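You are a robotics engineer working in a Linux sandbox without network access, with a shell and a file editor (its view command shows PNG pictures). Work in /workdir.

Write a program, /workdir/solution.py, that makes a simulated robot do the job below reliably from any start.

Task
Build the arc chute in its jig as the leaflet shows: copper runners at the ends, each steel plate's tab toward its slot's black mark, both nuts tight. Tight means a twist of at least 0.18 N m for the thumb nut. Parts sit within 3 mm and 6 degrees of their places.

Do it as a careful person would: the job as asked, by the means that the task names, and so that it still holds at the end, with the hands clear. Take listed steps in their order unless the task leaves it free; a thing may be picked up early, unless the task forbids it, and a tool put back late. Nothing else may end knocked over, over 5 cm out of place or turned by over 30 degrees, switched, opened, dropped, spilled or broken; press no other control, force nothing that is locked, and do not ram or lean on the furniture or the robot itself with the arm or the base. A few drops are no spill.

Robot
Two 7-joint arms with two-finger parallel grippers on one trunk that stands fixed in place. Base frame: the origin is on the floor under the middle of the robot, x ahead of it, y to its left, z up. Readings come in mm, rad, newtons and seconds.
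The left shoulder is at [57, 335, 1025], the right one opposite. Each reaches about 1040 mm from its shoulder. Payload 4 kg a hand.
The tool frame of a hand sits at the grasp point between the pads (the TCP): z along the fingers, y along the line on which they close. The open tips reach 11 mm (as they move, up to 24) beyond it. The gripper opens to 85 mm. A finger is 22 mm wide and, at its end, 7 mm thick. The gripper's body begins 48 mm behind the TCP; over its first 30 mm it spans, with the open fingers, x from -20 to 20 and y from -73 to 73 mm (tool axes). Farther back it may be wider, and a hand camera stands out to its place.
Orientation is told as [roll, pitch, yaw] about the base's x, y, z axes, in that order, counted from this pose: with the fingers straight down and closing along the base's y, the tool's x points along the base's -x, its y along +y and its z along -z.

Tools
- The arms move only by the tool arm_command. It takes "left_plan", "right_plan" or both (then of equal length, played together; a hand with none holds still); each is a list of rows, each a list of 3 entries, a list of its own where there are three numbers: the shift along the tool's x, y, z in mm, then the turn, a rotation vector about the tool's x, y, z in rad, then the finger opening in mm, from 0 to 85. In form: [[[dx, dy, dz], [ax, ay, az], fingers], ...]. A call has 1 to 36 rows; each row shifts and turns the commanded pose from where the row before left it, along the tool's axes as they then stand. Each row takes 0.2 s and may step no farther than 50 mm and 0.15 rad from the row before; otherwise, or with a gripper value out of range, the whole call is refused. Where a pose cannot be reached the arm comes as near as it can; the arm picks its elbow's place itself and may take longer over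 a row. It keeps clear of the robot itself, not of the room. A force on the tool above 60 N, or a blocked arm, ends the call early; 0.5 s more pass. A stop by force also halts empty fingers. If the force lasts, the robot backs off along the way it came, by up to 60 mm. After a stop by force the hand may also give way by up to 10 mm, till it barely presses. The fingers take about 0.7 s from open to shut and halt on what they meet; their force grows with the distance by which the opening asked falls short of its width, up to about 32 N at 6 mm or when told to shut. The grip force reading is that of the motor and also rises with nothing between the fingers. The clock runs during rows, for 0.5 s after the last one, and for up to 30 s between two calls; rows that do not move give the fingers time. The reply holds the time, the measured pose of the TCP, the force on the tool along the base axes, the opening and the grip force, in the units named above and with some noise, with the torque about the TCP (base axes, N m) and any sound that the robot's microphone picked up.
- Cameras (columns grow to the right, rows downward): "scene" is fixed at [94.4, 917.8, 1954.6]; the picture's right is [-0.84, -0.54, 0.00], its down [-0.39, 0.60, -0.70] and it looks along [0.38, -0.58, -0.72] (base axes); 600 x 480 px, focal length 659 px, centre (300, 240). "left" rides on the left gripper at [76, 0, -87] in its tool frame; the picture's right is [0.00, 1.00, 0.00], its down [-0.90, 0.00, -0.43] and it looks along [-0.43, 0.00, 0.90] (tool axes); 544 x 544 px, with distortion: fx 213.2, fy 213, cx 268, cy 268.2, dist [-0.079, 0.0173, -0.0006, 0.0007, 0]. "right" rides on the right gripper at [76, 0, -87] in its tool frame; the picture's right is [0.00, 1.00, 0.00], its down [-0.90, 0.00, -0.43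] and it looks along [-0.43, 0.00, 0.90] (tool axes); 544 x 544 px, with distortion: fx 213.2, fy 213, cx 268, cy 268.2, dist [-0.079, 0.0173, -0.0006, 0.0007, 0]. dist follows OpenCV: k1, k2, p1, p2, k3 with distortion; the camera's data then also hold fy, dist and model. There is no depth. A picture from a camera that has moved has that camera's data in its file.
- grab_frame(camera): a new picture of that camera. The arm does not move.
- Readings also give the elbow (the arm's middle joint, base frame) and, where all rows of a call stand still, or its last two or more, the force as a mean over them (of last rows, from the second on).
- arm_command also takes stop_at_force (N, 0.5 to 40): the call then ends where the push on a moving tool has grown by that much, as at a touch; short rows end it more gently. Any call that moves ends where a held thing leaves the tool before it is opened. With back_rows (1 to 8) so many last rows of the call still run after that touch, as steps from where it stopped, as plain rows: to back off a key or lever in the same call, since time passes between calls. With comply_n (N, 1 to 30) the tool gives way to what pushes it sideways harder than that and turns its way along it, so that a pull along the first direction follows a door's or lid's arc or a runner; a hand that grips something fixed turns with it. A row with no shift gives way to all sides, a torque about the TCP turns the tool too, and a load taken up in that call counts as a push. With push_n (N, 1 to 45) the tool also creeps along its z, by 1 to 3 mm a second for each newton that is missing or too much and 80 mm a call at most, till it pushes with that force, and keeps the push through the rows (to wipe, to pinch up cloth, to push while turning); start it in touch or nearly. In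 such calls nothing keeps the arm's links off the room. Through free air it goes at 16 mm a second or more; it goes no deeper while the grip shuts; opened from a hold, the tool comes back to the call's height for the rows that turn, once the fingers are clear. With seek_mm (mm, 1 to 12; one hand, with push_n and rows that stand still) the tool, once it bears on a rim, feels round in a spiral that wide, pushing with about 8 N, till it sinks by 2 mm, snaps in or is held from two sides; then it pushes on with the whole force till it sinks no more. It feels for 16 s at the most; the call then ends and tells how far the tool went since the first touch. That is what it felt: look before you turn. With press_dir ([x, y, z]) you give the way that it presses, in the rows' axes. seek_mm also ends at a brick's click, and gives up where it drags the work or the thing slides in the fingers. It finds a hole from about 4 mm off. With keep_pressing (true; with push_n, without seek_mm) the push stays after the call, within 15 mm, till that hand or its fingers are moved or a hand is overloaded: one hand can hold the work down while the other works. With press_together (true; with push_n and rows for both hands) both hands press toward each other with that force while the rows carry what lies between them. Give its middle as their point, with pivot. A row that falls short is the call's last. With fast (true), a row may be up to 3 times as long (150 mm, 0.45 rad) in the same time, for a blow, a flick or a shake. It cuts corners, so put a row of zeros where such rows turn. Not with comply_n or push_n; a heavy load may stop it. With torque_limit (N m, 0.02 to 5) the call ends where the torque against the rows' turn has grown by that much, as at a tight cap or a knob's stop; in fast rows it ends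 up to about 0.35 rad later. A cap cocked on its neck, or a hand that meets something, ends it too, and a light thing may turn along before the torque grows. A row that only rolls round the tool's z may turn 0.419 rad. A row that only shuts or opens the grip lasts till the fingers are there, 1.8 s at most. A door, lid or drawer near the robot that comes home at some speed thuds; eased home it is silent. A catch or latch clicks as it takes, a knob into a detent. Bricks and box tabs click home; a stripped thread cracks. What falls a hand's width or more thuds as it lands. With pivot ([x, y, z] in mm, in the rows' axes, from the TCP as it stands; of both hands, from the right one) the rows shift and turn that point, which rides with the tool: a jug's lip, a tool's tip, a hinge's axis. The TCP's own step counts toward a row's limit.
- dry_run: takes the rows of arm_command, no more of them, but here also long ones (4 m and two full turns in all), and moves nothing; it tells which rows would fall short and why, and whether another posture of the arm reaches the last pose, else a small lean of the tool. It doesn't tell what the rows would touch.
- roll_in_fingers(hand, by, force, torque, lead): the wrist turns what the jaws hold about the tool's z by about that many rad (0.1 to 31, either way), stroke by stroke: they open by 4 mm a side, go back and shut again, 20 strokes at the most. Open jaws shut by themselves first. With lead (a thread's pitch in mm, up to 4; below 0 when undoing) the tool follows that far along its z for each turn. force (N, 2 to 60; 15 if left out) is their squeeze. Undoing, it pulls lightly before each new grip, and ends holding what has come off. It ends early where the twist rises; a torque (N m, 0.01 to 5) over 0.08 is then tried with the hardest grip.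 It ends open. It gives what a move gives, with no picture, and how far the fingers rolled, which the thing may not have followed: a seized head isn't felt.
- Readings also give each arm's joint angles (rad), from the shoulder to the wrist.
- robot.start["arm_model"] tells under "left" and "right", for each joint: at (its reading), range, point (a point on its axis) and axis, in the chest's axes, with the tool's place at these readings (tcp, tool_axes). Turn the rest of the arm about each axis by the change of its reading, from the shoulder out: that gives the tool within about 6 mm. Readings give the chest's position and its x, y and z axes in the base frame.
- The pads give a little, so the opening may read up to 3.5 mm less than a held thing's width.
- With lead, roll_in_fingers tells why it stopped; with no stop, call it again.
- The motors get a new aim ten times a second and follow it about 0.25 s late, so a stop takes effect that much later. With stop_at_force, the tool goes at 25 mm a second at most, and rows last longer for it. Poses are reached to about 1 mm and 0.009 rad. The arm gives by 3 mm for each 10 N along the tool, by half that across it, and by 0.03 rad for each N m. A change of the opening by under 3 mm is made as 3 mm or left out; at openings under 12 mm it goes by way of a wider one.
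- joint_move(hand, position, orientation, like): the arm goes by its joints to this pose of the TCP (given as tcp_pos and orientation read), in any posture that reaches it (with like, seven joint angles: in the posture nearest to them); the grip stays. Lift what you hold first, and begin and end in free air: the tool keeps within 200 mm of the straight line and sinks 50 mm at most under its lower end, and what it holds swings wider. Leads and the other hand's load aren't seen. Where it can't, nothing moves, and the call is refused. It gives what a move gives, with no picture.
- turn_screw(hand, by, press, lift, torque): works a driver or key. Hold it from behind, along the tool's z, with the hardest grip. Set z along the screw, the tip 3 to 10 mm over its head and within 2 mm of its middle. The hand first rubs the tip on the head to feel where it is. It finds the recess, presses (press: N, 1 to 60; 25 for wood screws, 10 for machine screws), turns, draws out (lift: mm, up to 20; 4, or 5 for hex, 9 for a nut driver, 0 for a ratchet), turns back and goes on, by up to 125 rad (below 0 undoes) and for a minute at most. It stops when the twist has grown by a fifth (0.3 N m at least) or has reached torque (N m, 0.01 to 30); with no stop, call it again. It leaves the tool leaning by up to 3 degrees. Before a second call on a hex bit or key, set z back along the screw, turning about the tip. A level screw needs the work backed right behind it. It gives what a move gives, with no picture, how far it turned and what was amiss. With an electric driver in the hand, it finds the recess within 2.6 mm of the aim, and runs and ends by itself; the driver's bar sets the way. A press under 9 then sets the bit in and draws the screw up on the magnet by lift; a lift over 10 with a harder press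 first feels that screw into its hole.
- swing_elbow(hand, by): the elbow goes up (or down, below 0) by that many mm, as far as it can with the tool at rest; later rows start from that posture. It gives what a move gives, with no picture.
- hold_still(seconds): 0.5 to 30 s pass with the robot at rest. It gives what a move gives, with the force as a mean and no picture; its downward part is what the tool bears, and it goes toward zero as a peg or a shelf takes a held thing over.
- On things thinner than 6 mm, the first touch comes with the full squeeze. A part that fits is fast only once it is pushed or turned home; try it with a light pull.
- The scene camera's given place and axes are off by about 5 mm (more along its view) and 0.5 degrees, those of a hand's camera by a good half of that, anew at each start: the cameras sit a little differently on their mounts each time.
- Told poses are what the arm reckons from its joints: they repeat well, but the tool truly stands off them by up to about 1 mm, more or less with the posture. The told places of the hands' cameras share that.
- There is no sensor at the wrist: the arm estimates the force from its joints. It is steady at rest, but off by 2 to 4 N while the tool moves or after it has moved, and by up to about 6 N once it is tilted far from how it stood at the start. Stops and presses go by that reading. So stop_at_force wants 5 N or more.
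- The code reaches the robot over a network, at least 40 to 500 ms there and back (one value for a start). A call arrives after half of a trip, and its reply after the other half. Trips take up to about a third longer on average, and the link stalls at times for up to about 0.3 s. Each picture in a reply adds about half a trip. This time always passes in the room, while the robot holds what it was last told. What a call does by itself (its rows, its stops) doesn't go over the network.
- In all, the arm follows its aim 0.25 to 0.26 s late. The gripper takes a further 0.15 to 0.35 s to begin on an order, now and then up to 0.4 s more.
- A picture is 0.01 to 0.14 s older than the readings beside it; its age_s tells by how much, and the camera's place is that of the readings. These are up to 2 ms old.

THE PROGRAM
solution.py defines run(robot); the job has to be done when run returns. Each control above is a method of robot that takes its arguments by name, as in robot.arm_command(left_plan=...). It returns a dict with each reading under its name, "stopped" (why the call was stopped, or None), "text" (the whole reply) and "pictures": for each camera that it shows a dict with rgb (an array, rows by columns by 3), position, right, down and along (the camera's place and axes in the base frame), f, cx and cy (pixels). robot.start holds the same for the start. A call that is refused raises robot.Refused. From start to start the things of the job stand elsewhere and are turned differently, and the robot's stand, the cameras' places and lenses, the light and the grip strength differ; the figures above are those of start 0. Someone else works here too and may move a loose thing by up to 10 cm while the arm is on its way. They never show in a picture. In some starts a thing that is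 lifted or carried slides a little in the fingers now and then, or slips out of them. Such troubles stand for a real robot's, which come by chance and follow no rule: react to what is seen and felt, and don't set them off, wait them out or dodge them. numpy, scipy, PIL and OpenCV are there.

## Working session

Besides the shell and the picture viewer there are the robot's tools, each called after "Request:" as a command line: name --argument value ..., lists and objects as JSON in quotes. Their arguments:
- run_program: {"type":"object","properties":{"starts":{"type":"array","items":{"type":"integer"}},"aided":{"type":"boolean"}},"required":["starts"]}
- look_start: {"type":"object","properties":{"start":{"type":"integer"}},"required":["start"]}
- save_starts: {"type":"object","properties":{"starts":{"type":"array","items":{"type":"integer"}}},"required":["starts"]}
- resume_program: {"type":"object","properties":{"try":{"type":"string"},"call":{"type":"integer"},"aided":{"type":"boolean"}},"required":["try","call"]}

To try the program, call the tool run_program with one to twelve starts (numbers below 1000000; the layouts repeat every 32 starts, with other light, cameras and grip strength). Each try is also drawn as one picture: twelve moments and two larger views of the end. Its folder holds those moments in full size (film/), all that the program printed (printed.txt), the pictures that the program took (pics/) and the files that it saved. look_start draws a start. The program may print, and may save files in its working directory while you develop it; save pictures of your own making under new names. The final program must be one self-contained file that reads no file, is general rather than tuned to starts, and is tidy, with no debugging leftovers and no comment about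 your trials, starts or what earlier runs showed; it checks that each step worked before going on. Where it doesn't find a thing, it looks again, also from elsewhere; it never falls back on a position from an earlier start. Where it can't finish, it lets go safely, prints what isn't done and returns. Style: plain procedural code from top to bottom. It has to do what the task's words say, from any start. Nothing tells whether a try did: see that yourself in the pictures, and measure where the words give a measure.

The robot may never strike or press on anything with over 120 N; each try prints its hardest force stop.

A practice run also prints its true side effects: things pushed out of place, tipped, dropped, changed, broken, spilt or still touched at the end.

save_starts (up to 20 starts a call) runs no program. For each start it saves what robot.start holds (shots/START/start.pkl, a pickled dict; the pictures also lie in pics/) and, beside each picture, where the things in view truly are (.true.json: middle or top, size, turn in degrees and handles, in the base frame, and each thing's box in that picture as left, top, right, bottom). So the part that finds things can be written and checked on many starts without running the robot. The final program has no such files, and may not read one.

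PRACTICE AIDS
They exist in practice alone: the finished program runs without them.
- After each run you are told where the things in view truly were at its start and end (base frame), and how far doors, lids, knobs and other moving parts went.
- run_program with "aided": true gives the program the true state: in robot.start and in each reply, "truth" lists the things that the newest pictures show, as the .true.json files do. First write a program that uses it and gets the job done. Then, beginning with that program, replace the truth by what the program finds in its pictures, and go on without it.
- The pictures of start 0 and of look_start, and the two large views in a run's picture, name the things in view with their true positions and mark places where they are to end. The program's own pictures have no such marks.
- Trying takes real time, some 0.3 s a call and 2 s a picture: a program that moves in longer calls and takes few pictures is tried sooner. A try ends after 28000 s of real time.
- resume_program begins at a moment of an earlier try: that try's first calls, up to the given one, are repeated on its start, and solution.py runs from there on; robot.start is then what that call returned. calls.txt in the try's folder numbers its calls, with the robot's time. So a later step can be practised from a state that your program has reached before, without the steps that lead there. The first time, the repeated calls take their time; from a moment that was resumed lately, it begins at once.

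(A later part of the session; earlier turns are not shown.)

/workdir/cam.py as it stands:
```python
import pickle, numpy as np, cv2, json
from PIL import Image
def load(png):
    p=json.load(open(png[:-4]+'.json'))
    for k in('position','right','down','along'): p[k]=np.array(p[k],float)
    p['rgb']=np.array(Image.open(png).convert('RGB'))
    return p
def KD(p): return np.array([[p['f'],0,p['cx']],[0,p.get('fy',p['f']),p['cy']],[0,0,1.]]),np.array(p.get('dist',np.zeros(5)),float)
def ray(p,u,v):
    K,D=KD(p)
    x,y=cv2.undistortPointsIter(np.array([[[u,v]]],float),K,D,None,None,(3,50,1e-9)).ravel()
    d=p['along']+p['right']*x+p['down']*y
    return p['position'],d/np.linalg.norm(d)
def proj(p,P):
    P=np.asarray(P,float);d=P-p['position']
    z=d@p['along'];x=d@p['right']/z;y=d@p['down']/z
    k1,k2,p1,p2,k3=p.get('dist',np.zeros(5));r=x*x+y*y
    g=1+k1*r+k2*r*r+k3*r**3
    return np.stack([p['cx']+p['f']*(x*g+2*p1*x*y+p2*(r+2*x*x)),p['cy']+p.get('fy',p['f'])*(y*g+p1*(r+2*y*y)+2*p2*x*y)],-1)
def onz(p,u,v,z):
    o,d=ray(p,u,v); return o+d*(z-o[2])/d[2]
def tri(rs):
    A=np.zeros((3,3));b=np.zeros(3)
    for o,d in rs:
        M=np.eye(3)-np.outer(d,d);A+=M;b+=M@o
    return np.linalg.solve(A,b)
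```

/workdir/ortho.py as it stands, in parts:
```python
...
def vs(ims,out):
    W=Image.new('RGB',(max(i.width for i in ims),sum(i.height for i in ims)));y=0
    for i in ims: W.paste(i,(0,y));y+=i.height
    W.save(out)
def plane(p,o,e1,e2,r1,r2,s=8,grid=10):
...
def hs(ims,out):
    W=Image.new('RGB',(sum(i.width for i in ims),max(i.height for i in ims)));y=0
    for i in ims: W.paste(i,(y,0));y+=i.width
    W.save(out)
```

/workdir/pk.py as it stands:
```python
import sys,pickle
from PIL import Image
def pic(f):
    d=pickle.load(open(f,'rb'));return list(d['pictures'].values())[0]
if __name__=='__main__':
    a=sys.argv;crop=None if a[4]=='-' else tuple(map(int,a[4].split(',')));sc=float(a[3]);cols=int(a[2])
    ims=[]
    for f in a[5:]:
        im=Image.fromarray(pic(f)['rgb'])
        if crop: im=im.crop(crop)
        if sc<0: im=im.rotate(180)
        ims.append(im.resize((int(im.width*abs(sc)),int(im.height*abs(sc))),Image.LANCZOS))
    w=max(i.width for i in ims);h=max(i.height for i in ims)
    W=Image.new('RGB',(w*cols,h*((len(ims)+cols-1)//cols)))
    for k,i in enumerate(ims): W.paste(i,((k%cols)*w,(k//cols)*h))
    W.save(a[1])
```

Request:
run_program --starts '[12,16,17,18,19,20,24,26,27,28,29,30]' --aided true

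```text
start 12: the program ran to its end; ended at 45 s after 22 calls; force stops 0; side effects: none; picture: runs/013_start12/film.png
truly, at the start (base frame, mm): arc runner middle [750.0, 295.0, 784.0], turned -90.0 degrees; splitter plate middle [750.0, 273.0, 784.0], turned -90.0 degrees; splitter plate middle [750.0, 251.0, 784.0], turned -90.0 degrees; splitter plate middle [750.0, 231.0, 784.0], turned -90.0 degrees; splitter plate middle [750.0, 209.0, 784.0], turned -90.0 degrees; splitter plate middle [750.0, 187.0, 784.0], turned -90.0 degrees; splitter plate middle [750.0, 165.0, 784.0], turned -90.0 degrees; splitter plate middle [750.0, -263.0, 784.0], turned -90.0 degrees; splitter plate middle [750.0, -285.0, 784.0], turned -90.0 degrees; splitter plate middle [750.0, -307.0, 784.0], turned -90.0 degrees; splitter plate middle [750.0, -331.0, 784.0], turned -90.0 degrees; splitter plate middle [750.0, -351.0, 784.0], turned -90.0 degrees; splitter plate middle [750.0, -375.0, 784.0], turned -90.0 degrees; arc runner middle [750.0, -395.0, 784.0], turned -90.0 degrees; chute hood middle [610.0, 221.0, 759.0], turned 84.0 degrees; flame filter middle [592.0, -328.0, 744.0], turned 134.0 degrees
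truly, at the end (base frame, mm): arc runner middle [750.0, 295.0, 784.0], turned -90.0 degrees; splitter plate middle [750.0, 273.0, 784.0], turned -90.0 degrees; splitter plate middle [750.0, 251.0, 784.0], turned -90.0 degrees; splitter plate middle [750.0, 231.0, 784.0], turned -90.0 degrees; splitter plate middle [750.0, 209.0, 784.0], turned -90.0 degrees; splitter plate middle [750.0, 187.0, 784.0], turned -90.0 degrees; splitter plate middle [750.0, 165.0, 784.0], turned -90.0 degrees; splitter plate middle [750.0, -263.0, 784.0], turned -90.0 degrees; splitter plate middle [750.0, -285.0, 784.0], turned -90.0 degrees; splitter plate middle [750.0, -307.0, 784.0], turned -90.0 degrees; splitter plate middle [750.0, -331.0, 784.0], turned -90.0 degrees; splitter plate middle [750.0, -351.0, 784.0], turned -90.0 degrees; splitter plate middle [750.0, -375.0, 784.0], turned -90.0 degrees; arc runner middle [750.0, -395.0, 784.0], turned -90.0 degrees; chute hood middle [610.0, 221.0, 759.0], turned 84.0 degrees; flame filter middle [592.0, -328.0, 744.0], turned 134.0 degrees
shift -50.0

start 16: the program ran to its end; ended at 42 s after 22 calls; force stops 0; side effects: none; picture: runs/013_start16/film.png
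truly, at the start (base frame, mm): arc runner middle [750.0, 295.0, 784.0], turned -90.0 degrees; splitter plate middle [750.0, 273.0, 784.0], turned -90.0 degrees; splitter plate middle [750.0, 251.0, 784.0], turned -90.0 degrees; splitter plate middle [750.0, 231.0, 784.0], turned -90.0 degrees; splitter plate middle [750.0, 209.0, 784.0], turned -90.0 degrees; splitter plate middle [750.0, 187.0, 784.0], turned -90.0 degrees; splitter plate middle [750.0, 165.0, 784.0], turned -90.0 degrees; splitter plate middle [750.0, -263.0, 784.0], turned -90.0 degrees; splitter plate middle [750.0, -285.0, 784.0], turned -90.0 degrees; splitter plate middle [750.0, -307.0, 784.0], turned -90.0 degrees; splitter plate middle [750.0, -331.0, 784.0], turned -90.0 degrees; splitter plate middle [750.0, -351.0, 784.0], turned -90.0 degrees; splitter plate middle [750.0, -375.0, 784.0], turned -90.0 degrees; arc runner middle [750.0, -395.0, 784.0], turned -90.0 degrees; chute hood middle [586.0, 170.0, 759.0], turned 172.0 degrees; flame filter middle [558.0, -386.0, 744.0], turned -111.0 degrees
truly, at the end (base frame, mm): arc runner middle [750.0, 295.0, 784.0], turned -90.0 degrees; splitter plate middle [750.0, 273.0, 784.0], turned -90.0 degrees; splitter plate middle [750.0, 251.0, 784.0], turned -90.0 degrees; splitter plate middle [750.0, 231.0, 784.0], turned -90.0 degrees; splitter plate middle [750.0, 209.0, 784.0], turned -90.0 degrees; splitter plate middle [750.0, 187.0, 784.0], turned -90.0 degrees; splitter plate middle [750.0, 165.0, 784.0], turned -90.0 degrees; splitter plate middle [750.0, -263.0, 784.0], turned -90.0 degrees; splitter plate middle [750.0, -285.0, 784.0], turned -90.0 degrees; splitter plate middle [750.0, -307.0, 784.0], turned -90.0 degrees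; splitter plate middle [750.0, -331.0, 784.0], turned -90.0 degrees; splitter plate middle [750.0, -351.0, 784.0], turned -90.0 degrees; splitter plate middle [750.0, -375.0, 784.0], turned -90.0 degrees; arc runner middle [750.0, -395.0, 784.0], turned -90.0 degrees; chute hood middle [586.0, 170.0, 759.0], turned 172.0 degrees; flame filter middle [558.0, -386.0, 744.0], turned -111.0 degrees
shift -50.0

start 17: the program ran to its end; ended at 40 s after 22 calls; force stops 0; side effects: none; picture: runs/013_start17/film.png
truly, at the start (base frame, mm): arc runner middle [750.0, 245.0, 784.0], turned -90.0 degrees; splitter plate middle [750.0, 223.0, 784.0], turned -90.0 degrees; splitter plate middle [750.0, 201.0, 784.0], turned -90.0 degrees; splitter plate middle [750.0, 181.0, 784.0], turned -90.0 degrees; splitter plate middle [750.0, 159.0, 784.0], turned -90.0 degrees; splitter plate middle [750.0, 137.0, 784.0], turned -90.0 degrees; splitter plate middle [750.0, 115.0, 784.0], turned -90.0 degrees; splitter plate middle [750.0, -313.0, 784.0], turned -90.0 degrees; splitter plate middle [750.0, -335.0, 784.0], turned -90.0 degrees; splitter plate middle [750.0, -357.0, 784.0], turned -90.0 degrees; splitter plate middle [750.0, -381.0, 784.0], turned -90.0 degrees; splitter plate middle [750.0, -401.0, 784.0], turned -90.0 degrees; splitter plate middle [750.0, -425.0, 784.0], turned -90.0 degrees; arc runner middle [750.0, -445.0, 784.0], turned -90.0 degrees; chute hood middle [662.0, 213.0, 759.0], turned -93.0 degrees; flame filter middle [629.0, -339.0, 744.0], turned -98.0 degrees
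truly, at the end (base frame, mm): arc runner middle [750.0, 245.0, 784.0], turned -90.0 degrees; splitter plate middle [750.0, 223.0, 784.0], turned -90.0 degrees; splitter plate middle [750.0, 201.0, 784.0], turned -90.0 degrees; splitter plate middle [750.0, 181.0, 784.0], turned -90.0 degrees; splitter plate middle [750.0, 159.0, 784.0], turned -90.0 degrees; splitter plate middle [750.0, 137.0, 784.0], turned -90.0 degrees; splitter plate middle [750.0, 115.0, 784.0], turned -90.0 degrees; splitter plate middle [750.0, -313.0, 784.0], turned -90.0 degrees; splitter plate middle [750.0, -335.0, 784.0], turned -90.0 degrees; splitter plate middle [750.0, -357.0, 784.0], turned -90.0 degrees; splitter plate middle [750.0, -381.0, 784.0], turned -90.0 degrees; splitter plate middle [750.0, -401.0, 784.0], turned -90.0 degrees; splitter plate middle [750.0, -425.0, 784.0], turned -90.0 degrees; arc runner middle [750.0, -445.0, 784.0], turned -90.0 degrees; chute hood middle [662.0, 213.0, 759.0], turned -93.0 degrees; flame filter middle [629.0, -339.0, 744.0], turned -98.0 degrees
shift -100.0

start 18: the program ran to its end; ended at 43 s after 22 calls; force stops 0; side effects: none; picture: runs/013_start18/film.png
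truly, at the start (base frame, mm): arc runner middle [750.0, 395.0, 784.0], turned -90.0 degrees; splitter plate middle [750.0, 373.0, 784.0], turned -90.0 degrees; splitter plate middle [750.0, 351.0, 784.0], turned -90.0 degrees; splitter plate middle [750.0, 331.0, 784.0], turned -90.0 degrees; splitter plate middle [750.0, 309.0, 784.0], turned -90.0 degrees; splitter plate middle [750.0, 287.0, 784.0], turned -90.0 degrees; splitter plate middle [750.0, 265.0, 784.0], turned -90.0 degrees; splitter plate middle [750.0, -163.0, 784.0], turned -90.0 degrees; splitter plate middle [750.0, -185.0, 784.0], turned -90.0 degrees; splitter plate middle [750.0, -207.0, 784.0], turned -90.0 degrees; splitter plate middle [750.0, -231.0, 784.0], turned -90.0 degrees; splitter plate middle [750.0, -251.0, 784.0], turned -90.0 degrees; splitter plate middle [750.0, -275.0, 784.0], turned -90.0 degrees; arc runner middle [750.0, -295.0, 784.0], turned -90.0 degrees; chute hood middle [566.0, 323.0, 759.0], turned 102.0 degrees; flame filter middle [631.0, -156.0, 744.0], turned 98.0 degrees
truly, at the end (base frame, mm): arc runner middle [750.0, 395.0, 784.0], turned -90.0 degrees; splitter plate middle [750.0, 373.0, 784.0], turned -90.0 degrees; splitter plate middle [750.0, 351.0, 784.0], turned -90.0 degrees; splitter plate middle [750.0, 331.0, 784.0], turned -90.0 degrees; splitter plate middle [750.0, 309.0, 784.0], turned -90.0 degrees; splitter plate middle [750.0, 287.0, 784.0], turned -90.0 degrees; splitter plate middle [750.0, 265.0, 784.0], turned -90.0 degrees; splitter plate middle [750.0, -163.0, 784.0], turned -90.0 degrees; splitter plate middle [750.0, -185.0, 784.0], turned -90.0 degrees; splitter plate middle [750.0, -207.0, 784.0], turned -90.0 degrees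; splitter plate middle [750.0, -231.0, 784.0], turned -90.0 degrees; splitter plate middle [750.0, -251.0, 784.0], turned -90.0 degrees; splitter plate middle [750.0, -275.0, 784.0], turned -90.0 degrees; arc runner middle [750.0, -295.0, 784.0], turned -90.0 degrees; chute hood middle [566.0, 323.0, 759.0], turned 102.0 degrees; flame filter middle [631.0, -156.0, 744.0], turned 98.0 degrees
shift 50.0

start 19: the program ran to its end; ended at 40 s after 22 calls; force stops 0; side effects: none; picture: runs/013_start19/film.png
truly, at the start (base frame, mm): arc runner middle [750.0, 345.0, 784.0], turned -90.0 degrees; splitter plate middle [750.0, 323.0, 784.0], turned -90.0 degrees; splitter plate middle [750.0, 301.0, 784.0], turned -90.0 degrees; splitter plate middle [750.0, 281.0, 784.0], turned -90.0 degrees; splitter plate middle [750.0, 259.0, 784.0], turned -90.0 degrees; splitter plate middle [750.0, 237.0, 784.0], turned -90.0 degrees; splitter plate middle [750.0, 215.0, 784.0], turned -90.0 degrees; splitter plate middle [750.0, -213.0, 784.0], turned -90.0 degrees; splitter plate middle [750.0, -235.0, 784.0], turned -90.0 degrees; splitter plate middle [750.0, -257.0, 784.0], turned -90.0 degrees; splitter plate middle [750.0, -281.0, 784.0], turned -90.0 degrees; splitter plate middle [750.0, -301.0, 784.0], turned -90.0 degrees; splitter plate middle [750.0, -325.0, 784.0], turned -90.0 degrees; arc runner middle [750.0, -345.0, 784.0], turned -90.0 degrees; chute hood middle [728.0, 483.0, 759.0], turned 152.0 degrees; flame filter middle [607.0, -279.0, 744.0], turned -44.0 degrees
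truly, at the end (base frame, mm): arc runner middle [750.0, 345.0, 784.0], turned -90.0 degrees; splitter plate middle [750.0, 323.0, 784.0], turned -90.0 degrees; splitter plate middle [750.0, 301.0, 784.0], turned -90.0 degrees; splitter plate middle [750.0, 281.0, 784.0], turned -90.0 degrees; splitter plate middle [750.0, 259.0, 784.0], turned -90.0 degrees; splitter plate middle [750.0, 237.0, 784.0], turned -90.0 degrees; splitter plate middle [750.0, 215.0, 784.0], turned -90.0 degrees; splitter plate middle [750.0, -213.0, 784.0], turned -90.0 degrees; splitter plate middle [750.0, -235.0, 784.0], turned -90.0 degrees; splitter plate middle [750.0, -257.0, 784.0], turned -90.0 degrees; splitter plate middle [750.0, -281.0, 784.0], turned -90.0 degrees; splitter plate middle [750.0, -301.0, 784.0], turned -90.0 degrees; splitter plate middle [750.0, -325.0, 784.0], turned -90.0 degrees; arc runner middle [750.0, -345.0, 784.0], turned -90.0 degrees; chute hood middle [728.0, 483.0, 759.0], turned 152.0 degrees; flame filter middle [607.0, -279.0, 744.0], turned -44.0 degrees
shift 0.0

start 20: the program ran to its end; ended at 44 s after 22 calls; force stops 0; side effects: none; picture: runs/013_start20/film.png
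truly, at the start (base frame, mm): arc runner middle [750.0, 345.0, 784.0], turned -90.0 degrees; splitter plate middle [750.0, 323.0, 784.0], turned -90.0 degrees; splitter plate middle [750.0, 301.0, 784.0], turned -90.0 degrees; splitter plate middle [750.0, 281.0, 784.0], turned -90.0 degrees; splitter plate middle [750.0, 259.0, 784.0], turned -90.0 degrees; splitter plate middle [750.0, 237.0, 784.0], turned -90.0 degrees; splitter plate middle [750.0, 215.0, 784.0], turned -90.0 degrees; splitter plate middle [750.0, -213.0, 784.0], turned -90.0 degrees; splitter plate middle [750.0, -235.0, 784.0], turned -90.0 degrees; splitter plate middle [750.0, -257.0, 784.0], turned -90.0 degrees; splitter plate middle [750.0, -281.0, 784.0], turned -90.0 degrees; splitter plate middle [750.0, -301.0, 784.0], turned -90.0 degrees; splitter plate middle [750.0, -325.0, 784.0], turned -90.0 degrees; arc runner middle [750.0, -345.0, 784.0], turned -90.0 degrees; chute hood middle [590.0, 158.0, 759.0], turned -68.0 degrees; flame filter middle [672.0, -244.0, 744.0], turned 88.0 degrees
truly, at the end (base frame, mm): arc runner middle [750.0, 345.0, 784.0], turned -90.0 degrees; splitter plate middle [750.0, 323.0, 784.0], turned -90.0 degrees; splitter plate middle [750.0, 301.0, 784.0], turned -90.0 degrees; splitter plate middle [750.0, 281.0, 784.0], turned -90.0 degrees; splitter plate middle [750.0, 259.0, 784.0], turned -90.0 degrees; splitter plate middle [750.0, 237.0, 784.0], turned -90.0 degrees; splitter plate middle [750.0, 215.0, 784.0], turned -90.0 degrees; splitter plate middle [750.0, -213.0, 784.0], turned -90.0 degrees; splitter plate middle [750.0, -235.0, 784.0], turned -90.0 degrees; splitter plate middle [750.0, -257.0, 784.0], turned -90.0 degrees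; splitter plate middle [750.0, -281.0, 784.0], turned -90.0 degrees; splitter plate middle [750.0, -301.0, 784.0], turned -90.0 degrees; splitter plate middle [750.0, -325.0, 784.0], turned -90.0 degrees; arc runner middle [750.0, -345.0, 784.0], turned -90.0 degrees; chute hood middle [590.0, 158.0, 759.0], turned -68.0 degrees; flame filter middle [672.0, -244.0, 744.0], turned 88.0 degrees
shift 0.0

start 24: the program ran to its end; ended at 38 s after 22 calls; force stops 0; side effects: none; picture: runs/013_start24/film.png
truly, at the start (base frame, mm): arc runner middle [750.0, 295.0, 784.0], turned -90.0 degrees; splitter plate middle [750.0, 273.0, 784.0], turned -90.0 degrees; splitter plate middle [750.0, 251.0, 784.0], turned -90.0 degrees; splitter plate middle [750.0, 231.0, 784.0], turned -90.0 degrees; splitter plate middle [750.0, 209.0, 784.0], turned -90.0 degrees; splitter plate middle [750.0, 187.0, 784.0], turned -90.0 degrees; splitter plate middle [750.0, 165.0, 784.0], turned -90.0 degrees; splitter plate middle [750.0, -263.0, 784.0], turned -90.0 degrees; splitter plate middle [750.0, -285.0, 784.0], turned -90.0 degrees; splitter plate middle [750.0, -307.0, 784.0], turned -90.0 degrees; splitter plate middle [750.0, -331.0, 784.0], turned -90.0 degrees; splitter plate middle [750.0, -351.0, 784.0], turned -90.0 degrees; splitter plate middle [750.0, -375.0, 784.0], turned -90.0 degrees; arc runner middle [750.0, -395.0, 784.0], turned -90.0 degrees; chute hood middle [614.0, 131.0, 759.0], turned 96.0 degrees; flame filter middle [555.0, -443.0, 744.0], turned 100.0 degrees
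truly, at the end (base frame, mm): arc runner middle [750.0, 295.0, 784.0], turned -90.0 degrees; splitter plate middle [750.0, 273.0, 784.0], turned -90.0 degrees; splitter plate middle [750.0, 251.0, 784.0], turned -90.0 degrees; splitter plate middle [750.0, 231.0, 784.0], turned -90.0 degrees; splitter plate middle [750.0, 209.0, 784.0], turned -90.0 degrees; splitter plate middle [750.0, 187.0, 784.0], turned -90.0 degrees; splitter plate middle [750.0, 165.0, 784.0], turned -90.0 degrees; splitter plate middle [750.0, -263.0, 784.0], turned -90.0 degrees; splitter plate middle [750.0, -285.0, 784.0], turned -90.0 degrees; splitter plate middle [750.0, -307.0, 784.0], turned -90.0 degrees; splitter plate middle [750.0, -331.0, 784.0], turned -90.0 degrees; splitter plate middle [750.0, -351.0, 784.0], turned -90.0 degrees; splitter plate middle [750.0, -375.0, 784.0], turned -90.0 degrees; arc runner middle [750.0, -395.0, 784.0], turned -90.0 degrees; chute hood middle [614.0, 131.0, 759.0], turned 96.0 degrees; flame filter middle [555.0, -443.0, 744.0], turned 100.0 degrees
shift -50.0

start 26: the program ran to its end; ended at 47 s after 22 calls; force stops 0; side effects: none; picture: runs/013_start26/film.png
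truly, at the start (base frame, mm): arc runner middle [750.0, 345.0, 784.0], turned -90.0 degrees; splitter plate middle [750.0, 323.0, 784.0], turned -90.0 degrees; splitter plate middle [750.0, 301.0, 784.0], turned -90.0 degrees; splitter plate middle [750.0, 281.0, 784.0], turned -90.0 degrees; splitter plate middle [750.0, 259.0, 784.0], turned -90.0 degrees; splitter plate middle [750.0, 237.0, 784.0], turned -90.0 degrees; splitter plate middle [750.0, 215.0, 784.0], turned -90.0 degrees; splitter plate middle [750.0, -213.0, 784.0], turned -90.0 degrees; splitter plate middle [750.0, -235.0, 784.0], turned -90.0 degrees; splitter plate middle [750.0, -257.0, 784.0], turned -90.0 degrees; splitter plate middle [750.0, -281.0, 784.0], turned -90.0 degrees; splitter plate middle [750.0, -301.0, 784.0], turned -90.0 degrees; splitter plate middle [750.0, -325.0, 784.0], turned -90.0 degrees; arc runner middle [750.0, -345.0, 784.0], turned -90.0 degrees; chute hood middle [549.0, 235.0, 759.0], turned 101.0 degrees; flame filter middle [600.0, -201.0, 744.0], turned 25.0 degrees
truly, at the end (base frame, mm): arc runner middle [750.0, 345.0, 784.0], turned -90.0 degrees; splitter plate middle [750.0, 323.0, 784.0], turned -90.0 degrees; splitter plate middle [750.0, 301.0, 784.0], turned -90.0 degrees; splitter plate middle [750.0, 281.0, 784.0], turned -90.0 degrees; splitter plate middle [750.0, 259.0, 784.0], turned -90.0 degrees; splitter plate middle [750.0, 237.0, 784.0], turned -90.0 degrees; splitter plate middle [750.0, 215.0, 784.0], turned -90.0 degrees; splitter plate middle [750.0, -213.0, 784.0], turned -90.0 degrees; splitter plate middle [750.0, -235.0, 784.0], turned -90.0 degrees; splitter plate middle [750.0, -257.0, 784.0], turned -90.0 degrees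; splitter plate middle [750.0, -281.0, 784.0], turned -90.0 degrees; splitter plate middle [750.0, -301.0, 784.0], turned -90.0 degrees; splitter plate middle [750.0, -325.0, 784.0], turned -90.0 degrees; arc runner middle [750.0, -345.0, 784.0], turned -90.0 degrees; chute hood middle [549.0, 235.0, 759.0], turned 101.0 degrees; flame filter middle [600.0, -201.0, 744.0], turned 25.0 degrees
shift 0.0

start 27: the program ran to its end; ended at 46 s after 22 calls; force stops 0; side effects: none; picture: runs/013_start27/film.png
truly, at the start (base frame, mm): arc runner middle [750.0, 295.0, 784.0], turned -90.0 degrees; splitter plate middle [750.0, 273.0, 784.0], turned -90.0 degrees; splitter plate middle [750.0, 251.0, 784.0], turned -90.0 degrees; splitter plate middle [750.0, 231.0, 784.0], turned -90.0 degrees; splitter plate middle [750.0, 209.0, 784.0], turned -90.0 degrees; splitter plate middle [750.0, 187.0, 784.0], turned -90.0 degrees; splitter plate middle [750.0, 165.0, 784.0], turned -90.0 degrees; splitter plate middle [750.0, -263.0, 784.0], turned -90.0 degrees; splitter plate middle [750.0, -285.0, 784.0], turned -90.0 degrees; splitter plate middle [750.0, -307.0, 784.0], turned -90.0 degrees; splitter plate middle [750.0, -331.0, 784.0], turned -90.0 degrees; splitter plate middle [750.0, -351.0, 784.0], turned -90.0 degrees; splitter plate middle [750.0, -375.0, 784.0], turned -90.0 degrees; arc runner middle [750.0, -395.0, 784.0], turned -90.0 degrees; chute hood middle [601.0, 138.0, 759.0], turned -97.0 degrees; flame filter middle [579.0, -428.0, 744.0], turned 130.0 degrees
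truly, at the end (base frame, mm): arc runner middle [750.0, 295.0, 784.0], turned -90.0 degrees; splitter plate middle [750.0, 273.0, 784.0], turned -90.0 degrees; splitter plate middle [750.0, 251.0, 784.0], turned -90.0 degrees; splitter plate middle [750.0, 231.0, 784.0], turned -90.0 degrees; splitter plate middle [750.0, 209.0, 784.0], turned -90.0 degrees; splitter plate middle [750.0, 187.0, 784.0], turned -90.0 degrees; splitter plate middle [750.0, 165.0, 784.0], turned -90.0 degrees; splitter plate middle [750.0, -263.0, 784.0], turned -90.0 degrees; splitter plate middle [750.0, -285.0, 784.0], turned -90.0 degrees; splitter plate middle [750.0, -307.0, 784.0], turned -90.0 degrees; splitter plate middle [750.0, -331.0, 784.0], turned -90.0 degrees; splitter plate middle [750.0, -351.0, 784.0], turned -90.0 degrees; splitter plate middle [750.0, -375.0, 784.0], turned -90.0 degrees; arc runner middle [750.0, -395.0, 784.0], turned -90.0 degrees; chute hood middle [601.0, 138.0, 759.0], turned -97.0 degrees; flame filter middle [579.0, -428.0, 744.0], turned 130.0 degrees
shift -50.0

start 28: the program ran to its end; ended at 47 s after 22 calls; force stops 0; side effects: none; picture: runs/013_start28/film.png
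truly, at the start (base frame, mm): arc runner middle [750.0, 345.0, 784.0], turned -90.0 degrees; splitter plate middle [750.0, 323.0, 784.0], turned -90.0 degrees; splitter plate middle [750.0, 301.0, 784.0], turned -90.0 degrees; splitter plate middle [750.0, 281.0, 784.0], turned -90.0 degrees; splitter plate middle [750.0, 259.0, 784.0], turned -90.0 degrees; splitter plate middle [750.0, 237.0, 784.0], turned -90.0 degrees; splitter plate middle [750.0, 215.0, 784.0], turned -90.0 degrees; splitter plate middle [750.0, -213.0, 784.0], turned -90.0 degrees; splitter plate middle [750.0, -235.0, 784.0], turned -90.0 degrees; splitter plate middle [750.0, -257.0, 784.0], turned -90.0 degrees; splitter plate middle [750.0, -281.0, 784.0], turned -90.0 degrees; splitter plate middle [750.0, -301.0, 784.0], turned -90.0 degrees; splitter plate middle [750.0, -325.0, 784.0], turned -90.0 degrees; arc runner middle [750.0, -345.0, 784.0], turned -90.0 degrees; chute hood middle [572.0, 243.0, 759.0], turned 57.0 degrees; flame filter middle [592.0, -316.0, 744.0], turned -60.0 degrees
truly, at the end (base frame, mm): arc runner middle [750.0, 345.0, 784.0], turned -90.0 degrees; splitter plate middle [750.0, 323.0, 784.0], turned -90.0 degrees; splitter plate middle [750.0, 301.0, 784.0], turned -90.0 degrees; splitter plate middle [750.0, 281.0, 784.0], turned -90.0 degrees; splitter plate middle [750.0, 259.0, 784.0], turned -90.0 degrees; splitter plate middle [750.0, 237.0, 784.0], turned -90.0 degrees; splitter plate middle [750.0, 215.0, 784.0], turned -90.0 degrees; splitter plate middle [750.0, -213.0, 784.0], turned -90.0 degrees; splitter plate middle [750.0, -235.0, 784.0], turned -90.0 degrees; splitter plate middle [750.0, -257.0, 784.0], turned -90.0 degrees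; splitter plate middle [750.0, -281.0, 784.0], turned -90.0 degrees; splitter plate middle [750.0, -301.0, 784.0], turned -90.0 degrees; splitter plate middle [750.0, -325.0, 784.0], turned -90.0 degrees; arc runner middle [750.0, -345.0, 784.0], turned -90.0 degrees; chute hood middle [572.0, 243.0, 759.0], turned 57.0 degrees; flame filter middle [592.0, -316.0, 744.0], turned -60.0 degrees
shift 0.0

start 29: the program ran to its end; ended at 43 s after 22 calls; force stops 0; side effects: none; picture: runs/013_start29/film.png
truly, at the start (base frame, mm): arc runner middle [750.0, 345.0, 784.0], turned -90.0 degrees; splitter plate middle [750.0, 323.0, 784.0], turned -90.0 degrees; splitter plate middle [750.0, 301.0, 784.0], turned -90.0 degrees; splitter plate middle [750.0, 281.0, 784.0], turned -90.0 degrees; splitter plate middle [750.0, 259.0, 784.0], turned -90.0 degrees; splitter plate middle [750.0, 237.0, 784.0], turned -90.0 degrees; splitter plate middle [750.0, 215.0, 784.0], turned -90.0 degrees; splitter plate middle [750.0, -213.0, 784.0], turned -90.0 degrees; splitter plate middle [750.0, -235.0, 784.0], turned -90.0 degrees; splitter plate middle [750.0, -257.0, 784.0], turned -90.0 degrees; splitter plate middle [750.0, -281.0, 784.0], turned -90.0 degrees; splitter plate middle [750.0, -301.0, 784.0], turned -90.0 degrees; splitter plate middle [750.0, -325.0, 784.0], turned -90.0 degrees; arc runner middle [750.0, -345.0, 784.0], turned -90.0 degrees; chute hood middle [833.0, 451.0, 759.0], turned 158.0 degrees; flame filter middle [640.0, -538.0, 744.0], turned 38.0 degrees
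truly, at the end (base frame, mm): arc runner middle [750.0, 345.0, 784.0], turned -90.0 degrees; splitter plate middle [750.0, 323.0, 784.0], turned -90.0 degrees; splitter plate middle [750.0, 301.0, 784.0], turned -90.0 degrees; splitter plate middle [750.0, 281.0, 784.0], turned -90.0 degrees; splitter plate middle [750.0, 259.0, 784.0], turned -90.0 degrees; splitter plate middle [750.0, 237.0, 784.0], turned -90.0 degrees; splitter plate middle [750.0, 215.0, 784.0], turned -90.0 degrees; splitter plate middle [750.0, -213.0, 784.0], turned -90.0 degrees; splitter plate middle [750.0, -235.0, 784.0], turned -90.0 degrees; splitter plate middle [750.0, -257.0, 784.0], turned -90.0 degrees; splitter plate middle [750.0, -281.0, 784.0], turned -90.0 degrees; splitter plate middle [750.0, -301.0, 784.0], turned -90.0 degrees; splitter plate middle [750.0, -325.0, 784.0], turned -90.0 degrees; arc runner middle [750.0, -345.0, 784.0], turned -90.0 degrees; chute hood middle [833.0, 451.0, 759.0], turned 158.0 degrees; flame filter middle [640.0, -538.0, 744.0], turned 38.0 degrees
shift 0.0

start 30: the program ran to its end; ended at 37 s after 22 calls; force stops 0; side effects: none; picture: runs/013_start30/film.png
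truly, at the start (base frame, mm): arc runner middle [750.0, 345.0, 784.0], turned -90.0 degrees; splitter plate middle [750.0, 323.0, 784.0], turned -90.0 degrees; splitter plate middle [750.0, 301.0, 784.0], turned -90.0 degrees; splitter plate middle [750.0, 281.0, 784.0], turned -90.0 degrees; splitter plate middle [750.0, 259.0, 784.0], turned -90.0 degrees; splitter plate middle [750.0, 237.0, 784.0], turned -90.0 degrees; splitter plate middle [750.0, 215.0, 784.0], turned -90.0 degrees; splitter plate middle [750.0, -213.0, 784.0], turned -90.0 degrees; splitter plate middle [750.0, -235.0, 784.0], turned -90.0 degrees; splitter plate middle [750.0, -257.0, 784.0], turned -90.0 degrees; splitter plate middle [750.0, -281.0, 784.0], turned -90.0 degrees; splitter plate middle [750.0, -301.0, 784.0], turned -90.0 degrees; splitter plate middle [750.0, -325.0, 784.0], turned -90.0 degrees; arc runner middle [750.0, -345.0, 784.0], turned -90.0 degrees; chute hood middle [599.0, 359.0, 759.0], turned -96.0 degrees; flame filter middle [920.0, -424.0, 744.0], turned 154.0 degrees
truly, at the end (base frame, mm): arc runner middle [750.0, 345.0, 784.0], turned -90.0 degrees; splitter plate middle [750.0, 323.0, 784.0], turned -90.0 degrees; splitter plate middle [750.0, 301.0, 784.0], turned -90.0 degrees; splitter plate middle [750.0, 281.0, 784.0], turned -90.0 degrees; splitter plate middle [750.0, 259.0, 784.0], turned -90.0 degrees; splitter plate middle [750.0, 237.0, 784.0], turned -90.0 degrees; splitter plate middle [750.0, 215.0, 784.0], turned -90.0 degrees; splitter plate middle [750.0, -213.0, 784.0], turned -90.0 degrees; splitter plate middle [750.0, -235.0, 784.0], turned -90.0 degrees; splitter plate middle [750.0, -257.0, 784.0], turned -90.0 degrees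; splitter plate middle [750.0, -281.0, 784.0], turned -90.0 degrees; splitter plate middle [750.0, -301.0, 784.0], turned -90.0 degrees; splitter plate middle [750.0, -325.0, 784.0], turned -90.0 degrees; arc runner middle [750.0, -345.0, 784.0], turned -90.0 degrees; chute hood middle [599.0, 359.0, 759.0], turned -96.0 degrees; flame filter middle [920.0, -424.0, 744.0], turned 154.0 degrees
shift 0.0
```

View /workdir/v/a.png

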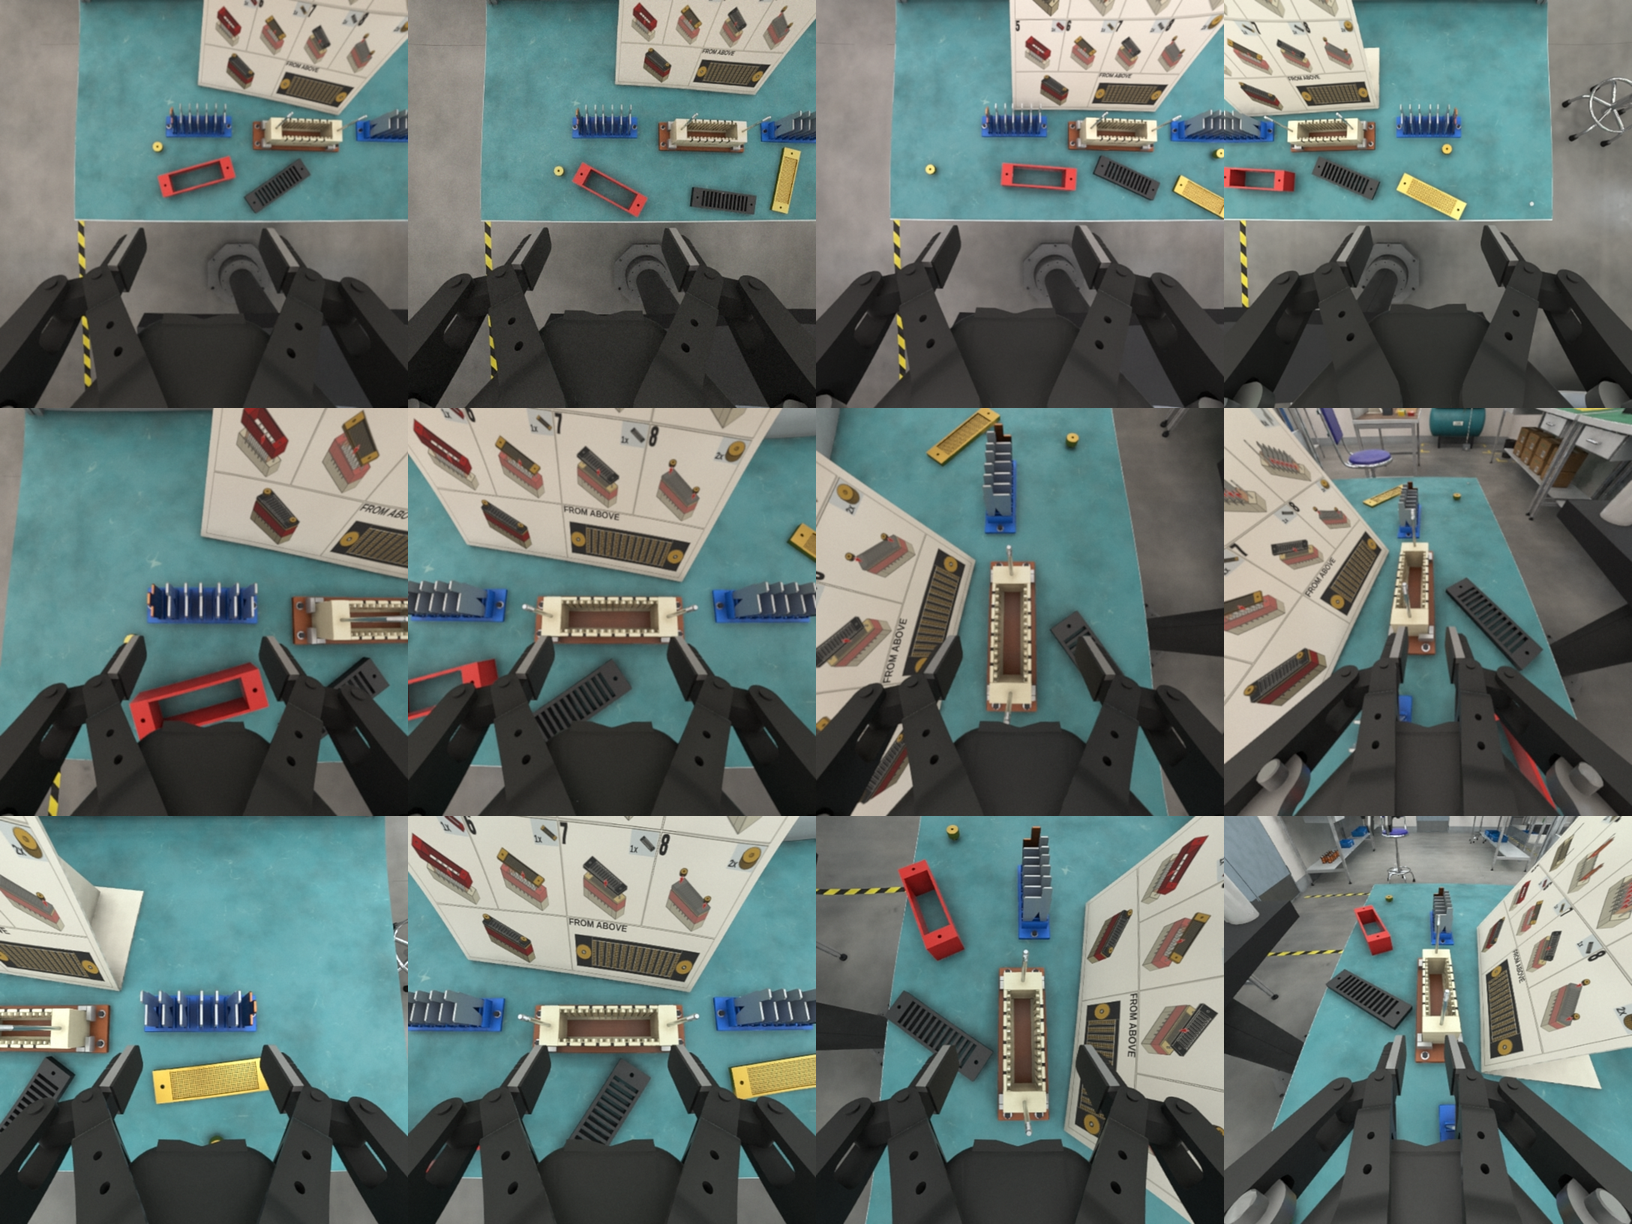

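```bash
cd /workdir; cat > data.py <<'EOF'
import pickle,glob,numpy as np
from scipy.spatial.transform import Rotation as Rot
R0=np.diag([-1.,1,-1])
DIRS={int(d.split('start')[1]):d for d in glob.glob('runs/01[23]_start*')}
STARTS=sorted(DIRS)
def raw(s,h,n): return pickle.load(open(f'{DIRS[s]}/{h}_{n}.pkl','rb'))
def shift(s): return np.mean([t['centre'][1] for t in raw(s,'right','s')['truth'] if t['name']=='arc runner'])
def toolcam(d,h):
    p=dict(d['pictures'][h]);R=Rot.from_euler('xyz',d[h+'_orientation']).as_matrix()@R0
    p['position']=R.T@(p['position']-np.array(d[h+'_tcp_pos']))
    for k in('right','down','along'): p[k]=R.T@p[k]
    return p
EOF
python3 - <<'EOF'
from data import *
from ortho import *
np.set_printoptions(precision=3,suppress=True)
for s in (0,1,2):
  for h in('left','right'):
    for n in('s','j1'):
      p=toolcam(raw(s,h,n),h);print(s,h,n,p['position'],p['right'],p['along'],p['f'],p['fy'],p['cx'],p['cy'],p['dist'][:2])
ims=[]
for s,h,n in((0,'left','s'),(16,'right','r'),(12,'left','r'),(0,'left','w')):
    ims.append(plane(toolcam(raw(s,h,n),h),[11,0,0],[0,1,0],[0,0,1],(-75,75),(-45,32),s=5))
vs(ims[:2],'v/a.png');vs(ims[2:],'v/b.png');hs([Image.open('v/a.png'),Image.open('v/b.png')],'v/a.png')
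EOF
```

```text
0 left s [ 75.475   0.313 -87.147] [-0.     1.    -0.001] [-0.431  0.001  0.902] 213.2 213.0 268.0 268.2 [-0.079  0.017]
0 left j1 [ 76.336   0.677 -86.325] [0.001 1.    0.001] [-0.43  -0.     0.903] 213.2 213.0 268.0 268.2 [-0.079  0.017]
0 right s [ 76.361  -0.192 -87.651] [-0.001  1.    -0.   ] [-0.43  -0.     0.903] 213.2 213.0 268.0 268.2 [-0.079  0.017]
0 right j1 [ 77.212  -0.177 -87.055] [0.    1.    0.001] [-0.432 -0.     0.902] 213.2 213.0 268.0 268.2 [-0.079  0.017]
1 left s [ 75.997  -0.938 -86.391] [-0.     1.     0.002] [-0.43  -0.002  0.903] 213.2 213.0 268.0 268.2 [-0.079  0.017]
1 left j1 [ 75.361  -0.124 -87.376] [0.001 1.    0.001] [-0.431 -0.001  0.902] 213.2 213.0 268.0 268.2 [-0.079  0.017]
1 right s [ 77.248   0.413 -87.314] [-0.001  1.     0.001] [-0.43  -0.002  0.903] 213.2 213.0 268.0 268.2 [-0.079  0.017]
1 right j1 [ 76.692   0.423 -87.938] [ 0.001  1.    -0.002] [-0.429  0.002  0.903] 213.2 213.0 268.0 268.2 [-0.079  0.017]
2 left s [ 75.517  -0.956 -86.979] [ 0.001  1.    -0.   ] [-0.429  0.001  0.903] 213.2 213.0 268.0 268.2 [-0.079  0.017]
2 left j1 [ 75.459   0.681 -87.66 ] [0.002 1.    0.001] [-0.43  -0.     0.903] 213.2 213.0 268.0 268.2 [-0.079  0.017]
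2 right s [ 77.852  -0.973 -87.109] [0.004 1.    0.003] [-0.43  -0.001  0.903] 213.2 213.0 268.0 268.2 [-0.079  0.017]
2 right j1 [ 76.961   0.898 -87.687] [ 0.  1. -0.] [-0.433  0.     0.902] 213.2 213.0 268.0 268.2 [-0.079  0.017]
```

View /workdir/v/a.png

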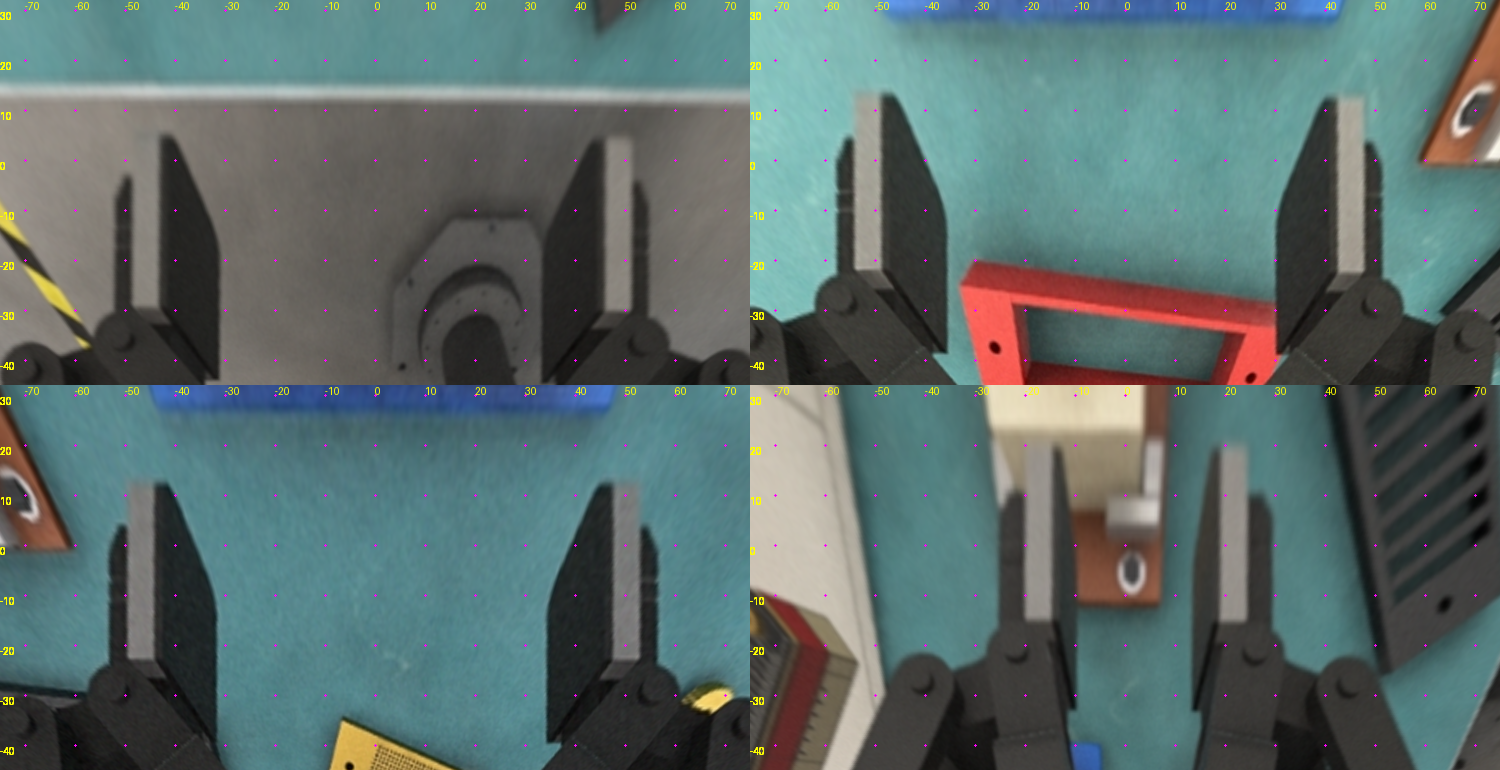

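```bash
cd /workdir; python3 - <<'EOF'
from data import *
np.set_printoptions(precision=2,suppress=True,linewidth=160)
for n in 'ra rb rc rd na nb nc nd fa fb fc fd'.split():
    d=pickle.load(open(f'runs/006_start0/{n}.pkl','rb'));print(n,d['pictures']['right']['position'],d['right_tcp_pos'],d['right_orientation'],toolcam(d,'right')['position'],d['pictures']['right']['along']*1000)
for s in STARTS[:8]:
  for h in('left','right'):
    print(s,h,*[toolcam(raw(s,h,n),h)['position']-[76,0,-87] for n in('s','r','j0','j1','w')])
print(raw(0,'left','s')['taken'],raw(0,'left','s')['text'])
EOF
```

```text
ra [ 699.6 -200.  1007.3] [699.5, -170.0, 894.8] [-0.002, 0.988, -1.569] [ 77.42  -0.13 -86.96] [  -3.3  516.5 -856.3]
rb [ 699.6 -199.9 1007.2] [699.5, -169.9, 894.8] [-0.002, 0.988, -1.569] [ 77.33  -0.13 -86.91] [  -3.5  516.5 -856.3]
rc [ 699.6 -199.9 1007.2] [699.5, -169.8, 894.8] [-0.002, 0.988, -1.569] [ 77.28  -0.13 -86.99] [  -3.5  516.5 -856.3]
rd [ 699.6 -199.9 1007.2] [699.5, -169.8, 894.7] [-0.002, 0.988, -1.569] [ 77.36  -0.13 -87.05] [  -3.5  516.5 -856.3]
na [ 699.6 -199.9 1007.2] [699.5, -169.7, 894.8] [-0.002, 0.988, -1.569] [ 77.22  -0.13 -87.08] [  -3.6  516.5 -856.3]
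nb [ 699.6 -199.9 1007.2] [699.5, -169.8, 894.8] [-0.002, 0.988, -1.569] [ 77.28  -0.13 -86.99] [  -3.5  516.5 -856.3]
nc [ 699.6 -199.9 1007.2] [699.5, -169.8, 894.8] [-0.002, 0.988, -1.569] [ 77.28  -0.13 -86.99] [  -3.5  516.5 -856.3]
nd [ 699.6 -199.9 1007.2] [699.5, -169.8, 894.8] [-0.002, 0.988, -1.569] [ 77.28  -0.13 -86.99] [  -3.6  516.5 -856.3]
fa [ 699.6 -200.  1007.3] [699.5, -169.9, 894.9] [-0.002, 0.988, -1.569] [ 77.28  -0.13 -86.99] [  -3.3  516.5 -856.3]
fb [ 699.6 -199.9 1007.3] [699.5, -169.8, 894.8] [-0.002, 0.988, -1.569] [ 77.36  -0.13 -87.05] [  -3.5  516.5 -856.3]
fc [ 699.6 -199.9 1007.2] [699.5, -169.8, 894.8] [-0.002, 0.988, -1.569] [ 77.28  -0.13 -86.99] [  -3.5  516.5 -856.3]
fd [ 699.6 -199.9 1007.2] [699.5, -169.8, 894.8] [-0.002, 0.988, -1.569] [ 77.28  -0.13 -86.99] [  -3.6  516.5 -856.3]
0 left [-0.52  0.31 -0.15] [-0.51  0.19 -0.46] [-0.73 -0.12 -0.47] [0.34 0.68 0.67] [0.2  0.93 0.72]
0 right [ 0.36 -0.19 -0.65] [ 0.8  -0.36 -0.49] [ 0.68 -0.39 -0.22] [ 1.21 -0.18 -0.05] [ 2.36 -0.04  0.99]
1 left [-0.   -0.94  0.61] [-0.12 -1.47 -0.99] [ 0.35 -0.91  0.33] [-0.64 -0.12 -0.38] [-0.08  0.15 -0.35]
1 right [ 1.25  0.41 -0.31] [ 1.41  0.36 -0.39] [ 1.05  0.12 -0.17] [ 0.69  0.42 -0.94] [ 1.34  0.35 -0.06]
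2 left [-0.48 -0.96  0.02] [-0.72 -0.82  0.08] [-0.51 -0.79 -0.04] [-0.54  0.68 -0.66] [-0.27  1.09 -0.75]
2 right [ 1.85 -0.97 -0.11] [ 1.46 -0.35 -0.53] [ 1.5  -0.18 -0.05] [ 0.96  0.9  -0.69] [1.85 0.71 0.01]
3 left [0.12 1.04 0.27] [0.43 1.04 0.21] [0.47 1.05 0.61] [ 1.19 -0.02  1.03] [ 0.74 -0.08  0.91]
3 right [ 0.5  -0.09 -0.44] [ 0.25 -0.53 -1.18] [ 0.17 -0.08 -0.66] [ 0.66 -0.19 -0.4 ] [ 1.35 -0.32  0.39]
4 left [0.93 0.43 0.72] [1.26 0.69 0.56] [0.91 0.39 1.08] [ 0.5  -0.97  1.25] [ 0.4  -0.86  0.35]
4 right [ 0.55 -0.08 -0.34] [ 0.62  0.23 -0.73] [ 0.55  0.71 -0.09] [ 0.25 -0.28 -0.24] [ 0.81 -0.16 -0.44]
5 left [ 0.66 -1.09  0.6 ] [ 0.74 -1.26  0.27] [ 0.55 -0.96  0.66] [-0.49 -0.27 -0.36] [ 0.02 -0.24 -0.24]
5 right [ 1.26  0.61 -0.19] [ 0.83  0.31 -0.47] [ 1.14 -0.12 -0.47] [ 0.15  0.63 -0.78] [1.5  0.52 0.32]
6 left [-0.67  0.88 -0.22] [-0.46  0.73 -0.65] [-0.72  0.7  -0.43] [1.16 1.13 0.91] [1.3  0.59 1.29]
6 right [ 0.98 -0.21 -0.73] [ 0.82 -1.05 -1.04] [ 0.68 -0.06 -0.98] [ 1.91 -0.46 -0.18] [ 1.81 -0.02  0.51]
7 left [0.85 0.92 0.64] [0.88 0.92 0.28] [0.91 0.88 0.68] [ 0.99 -0.56  0.69] [ 0.71 -0.29  1.41]
7 right [ 0.36  0.17 -0.36] [ 0.57  0.46 -0.58] [ 0.36  0.48 -0.87] [ 0.68 -0.53 -0.26] [ 0.78 -0.26  0.05]
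 taken
```

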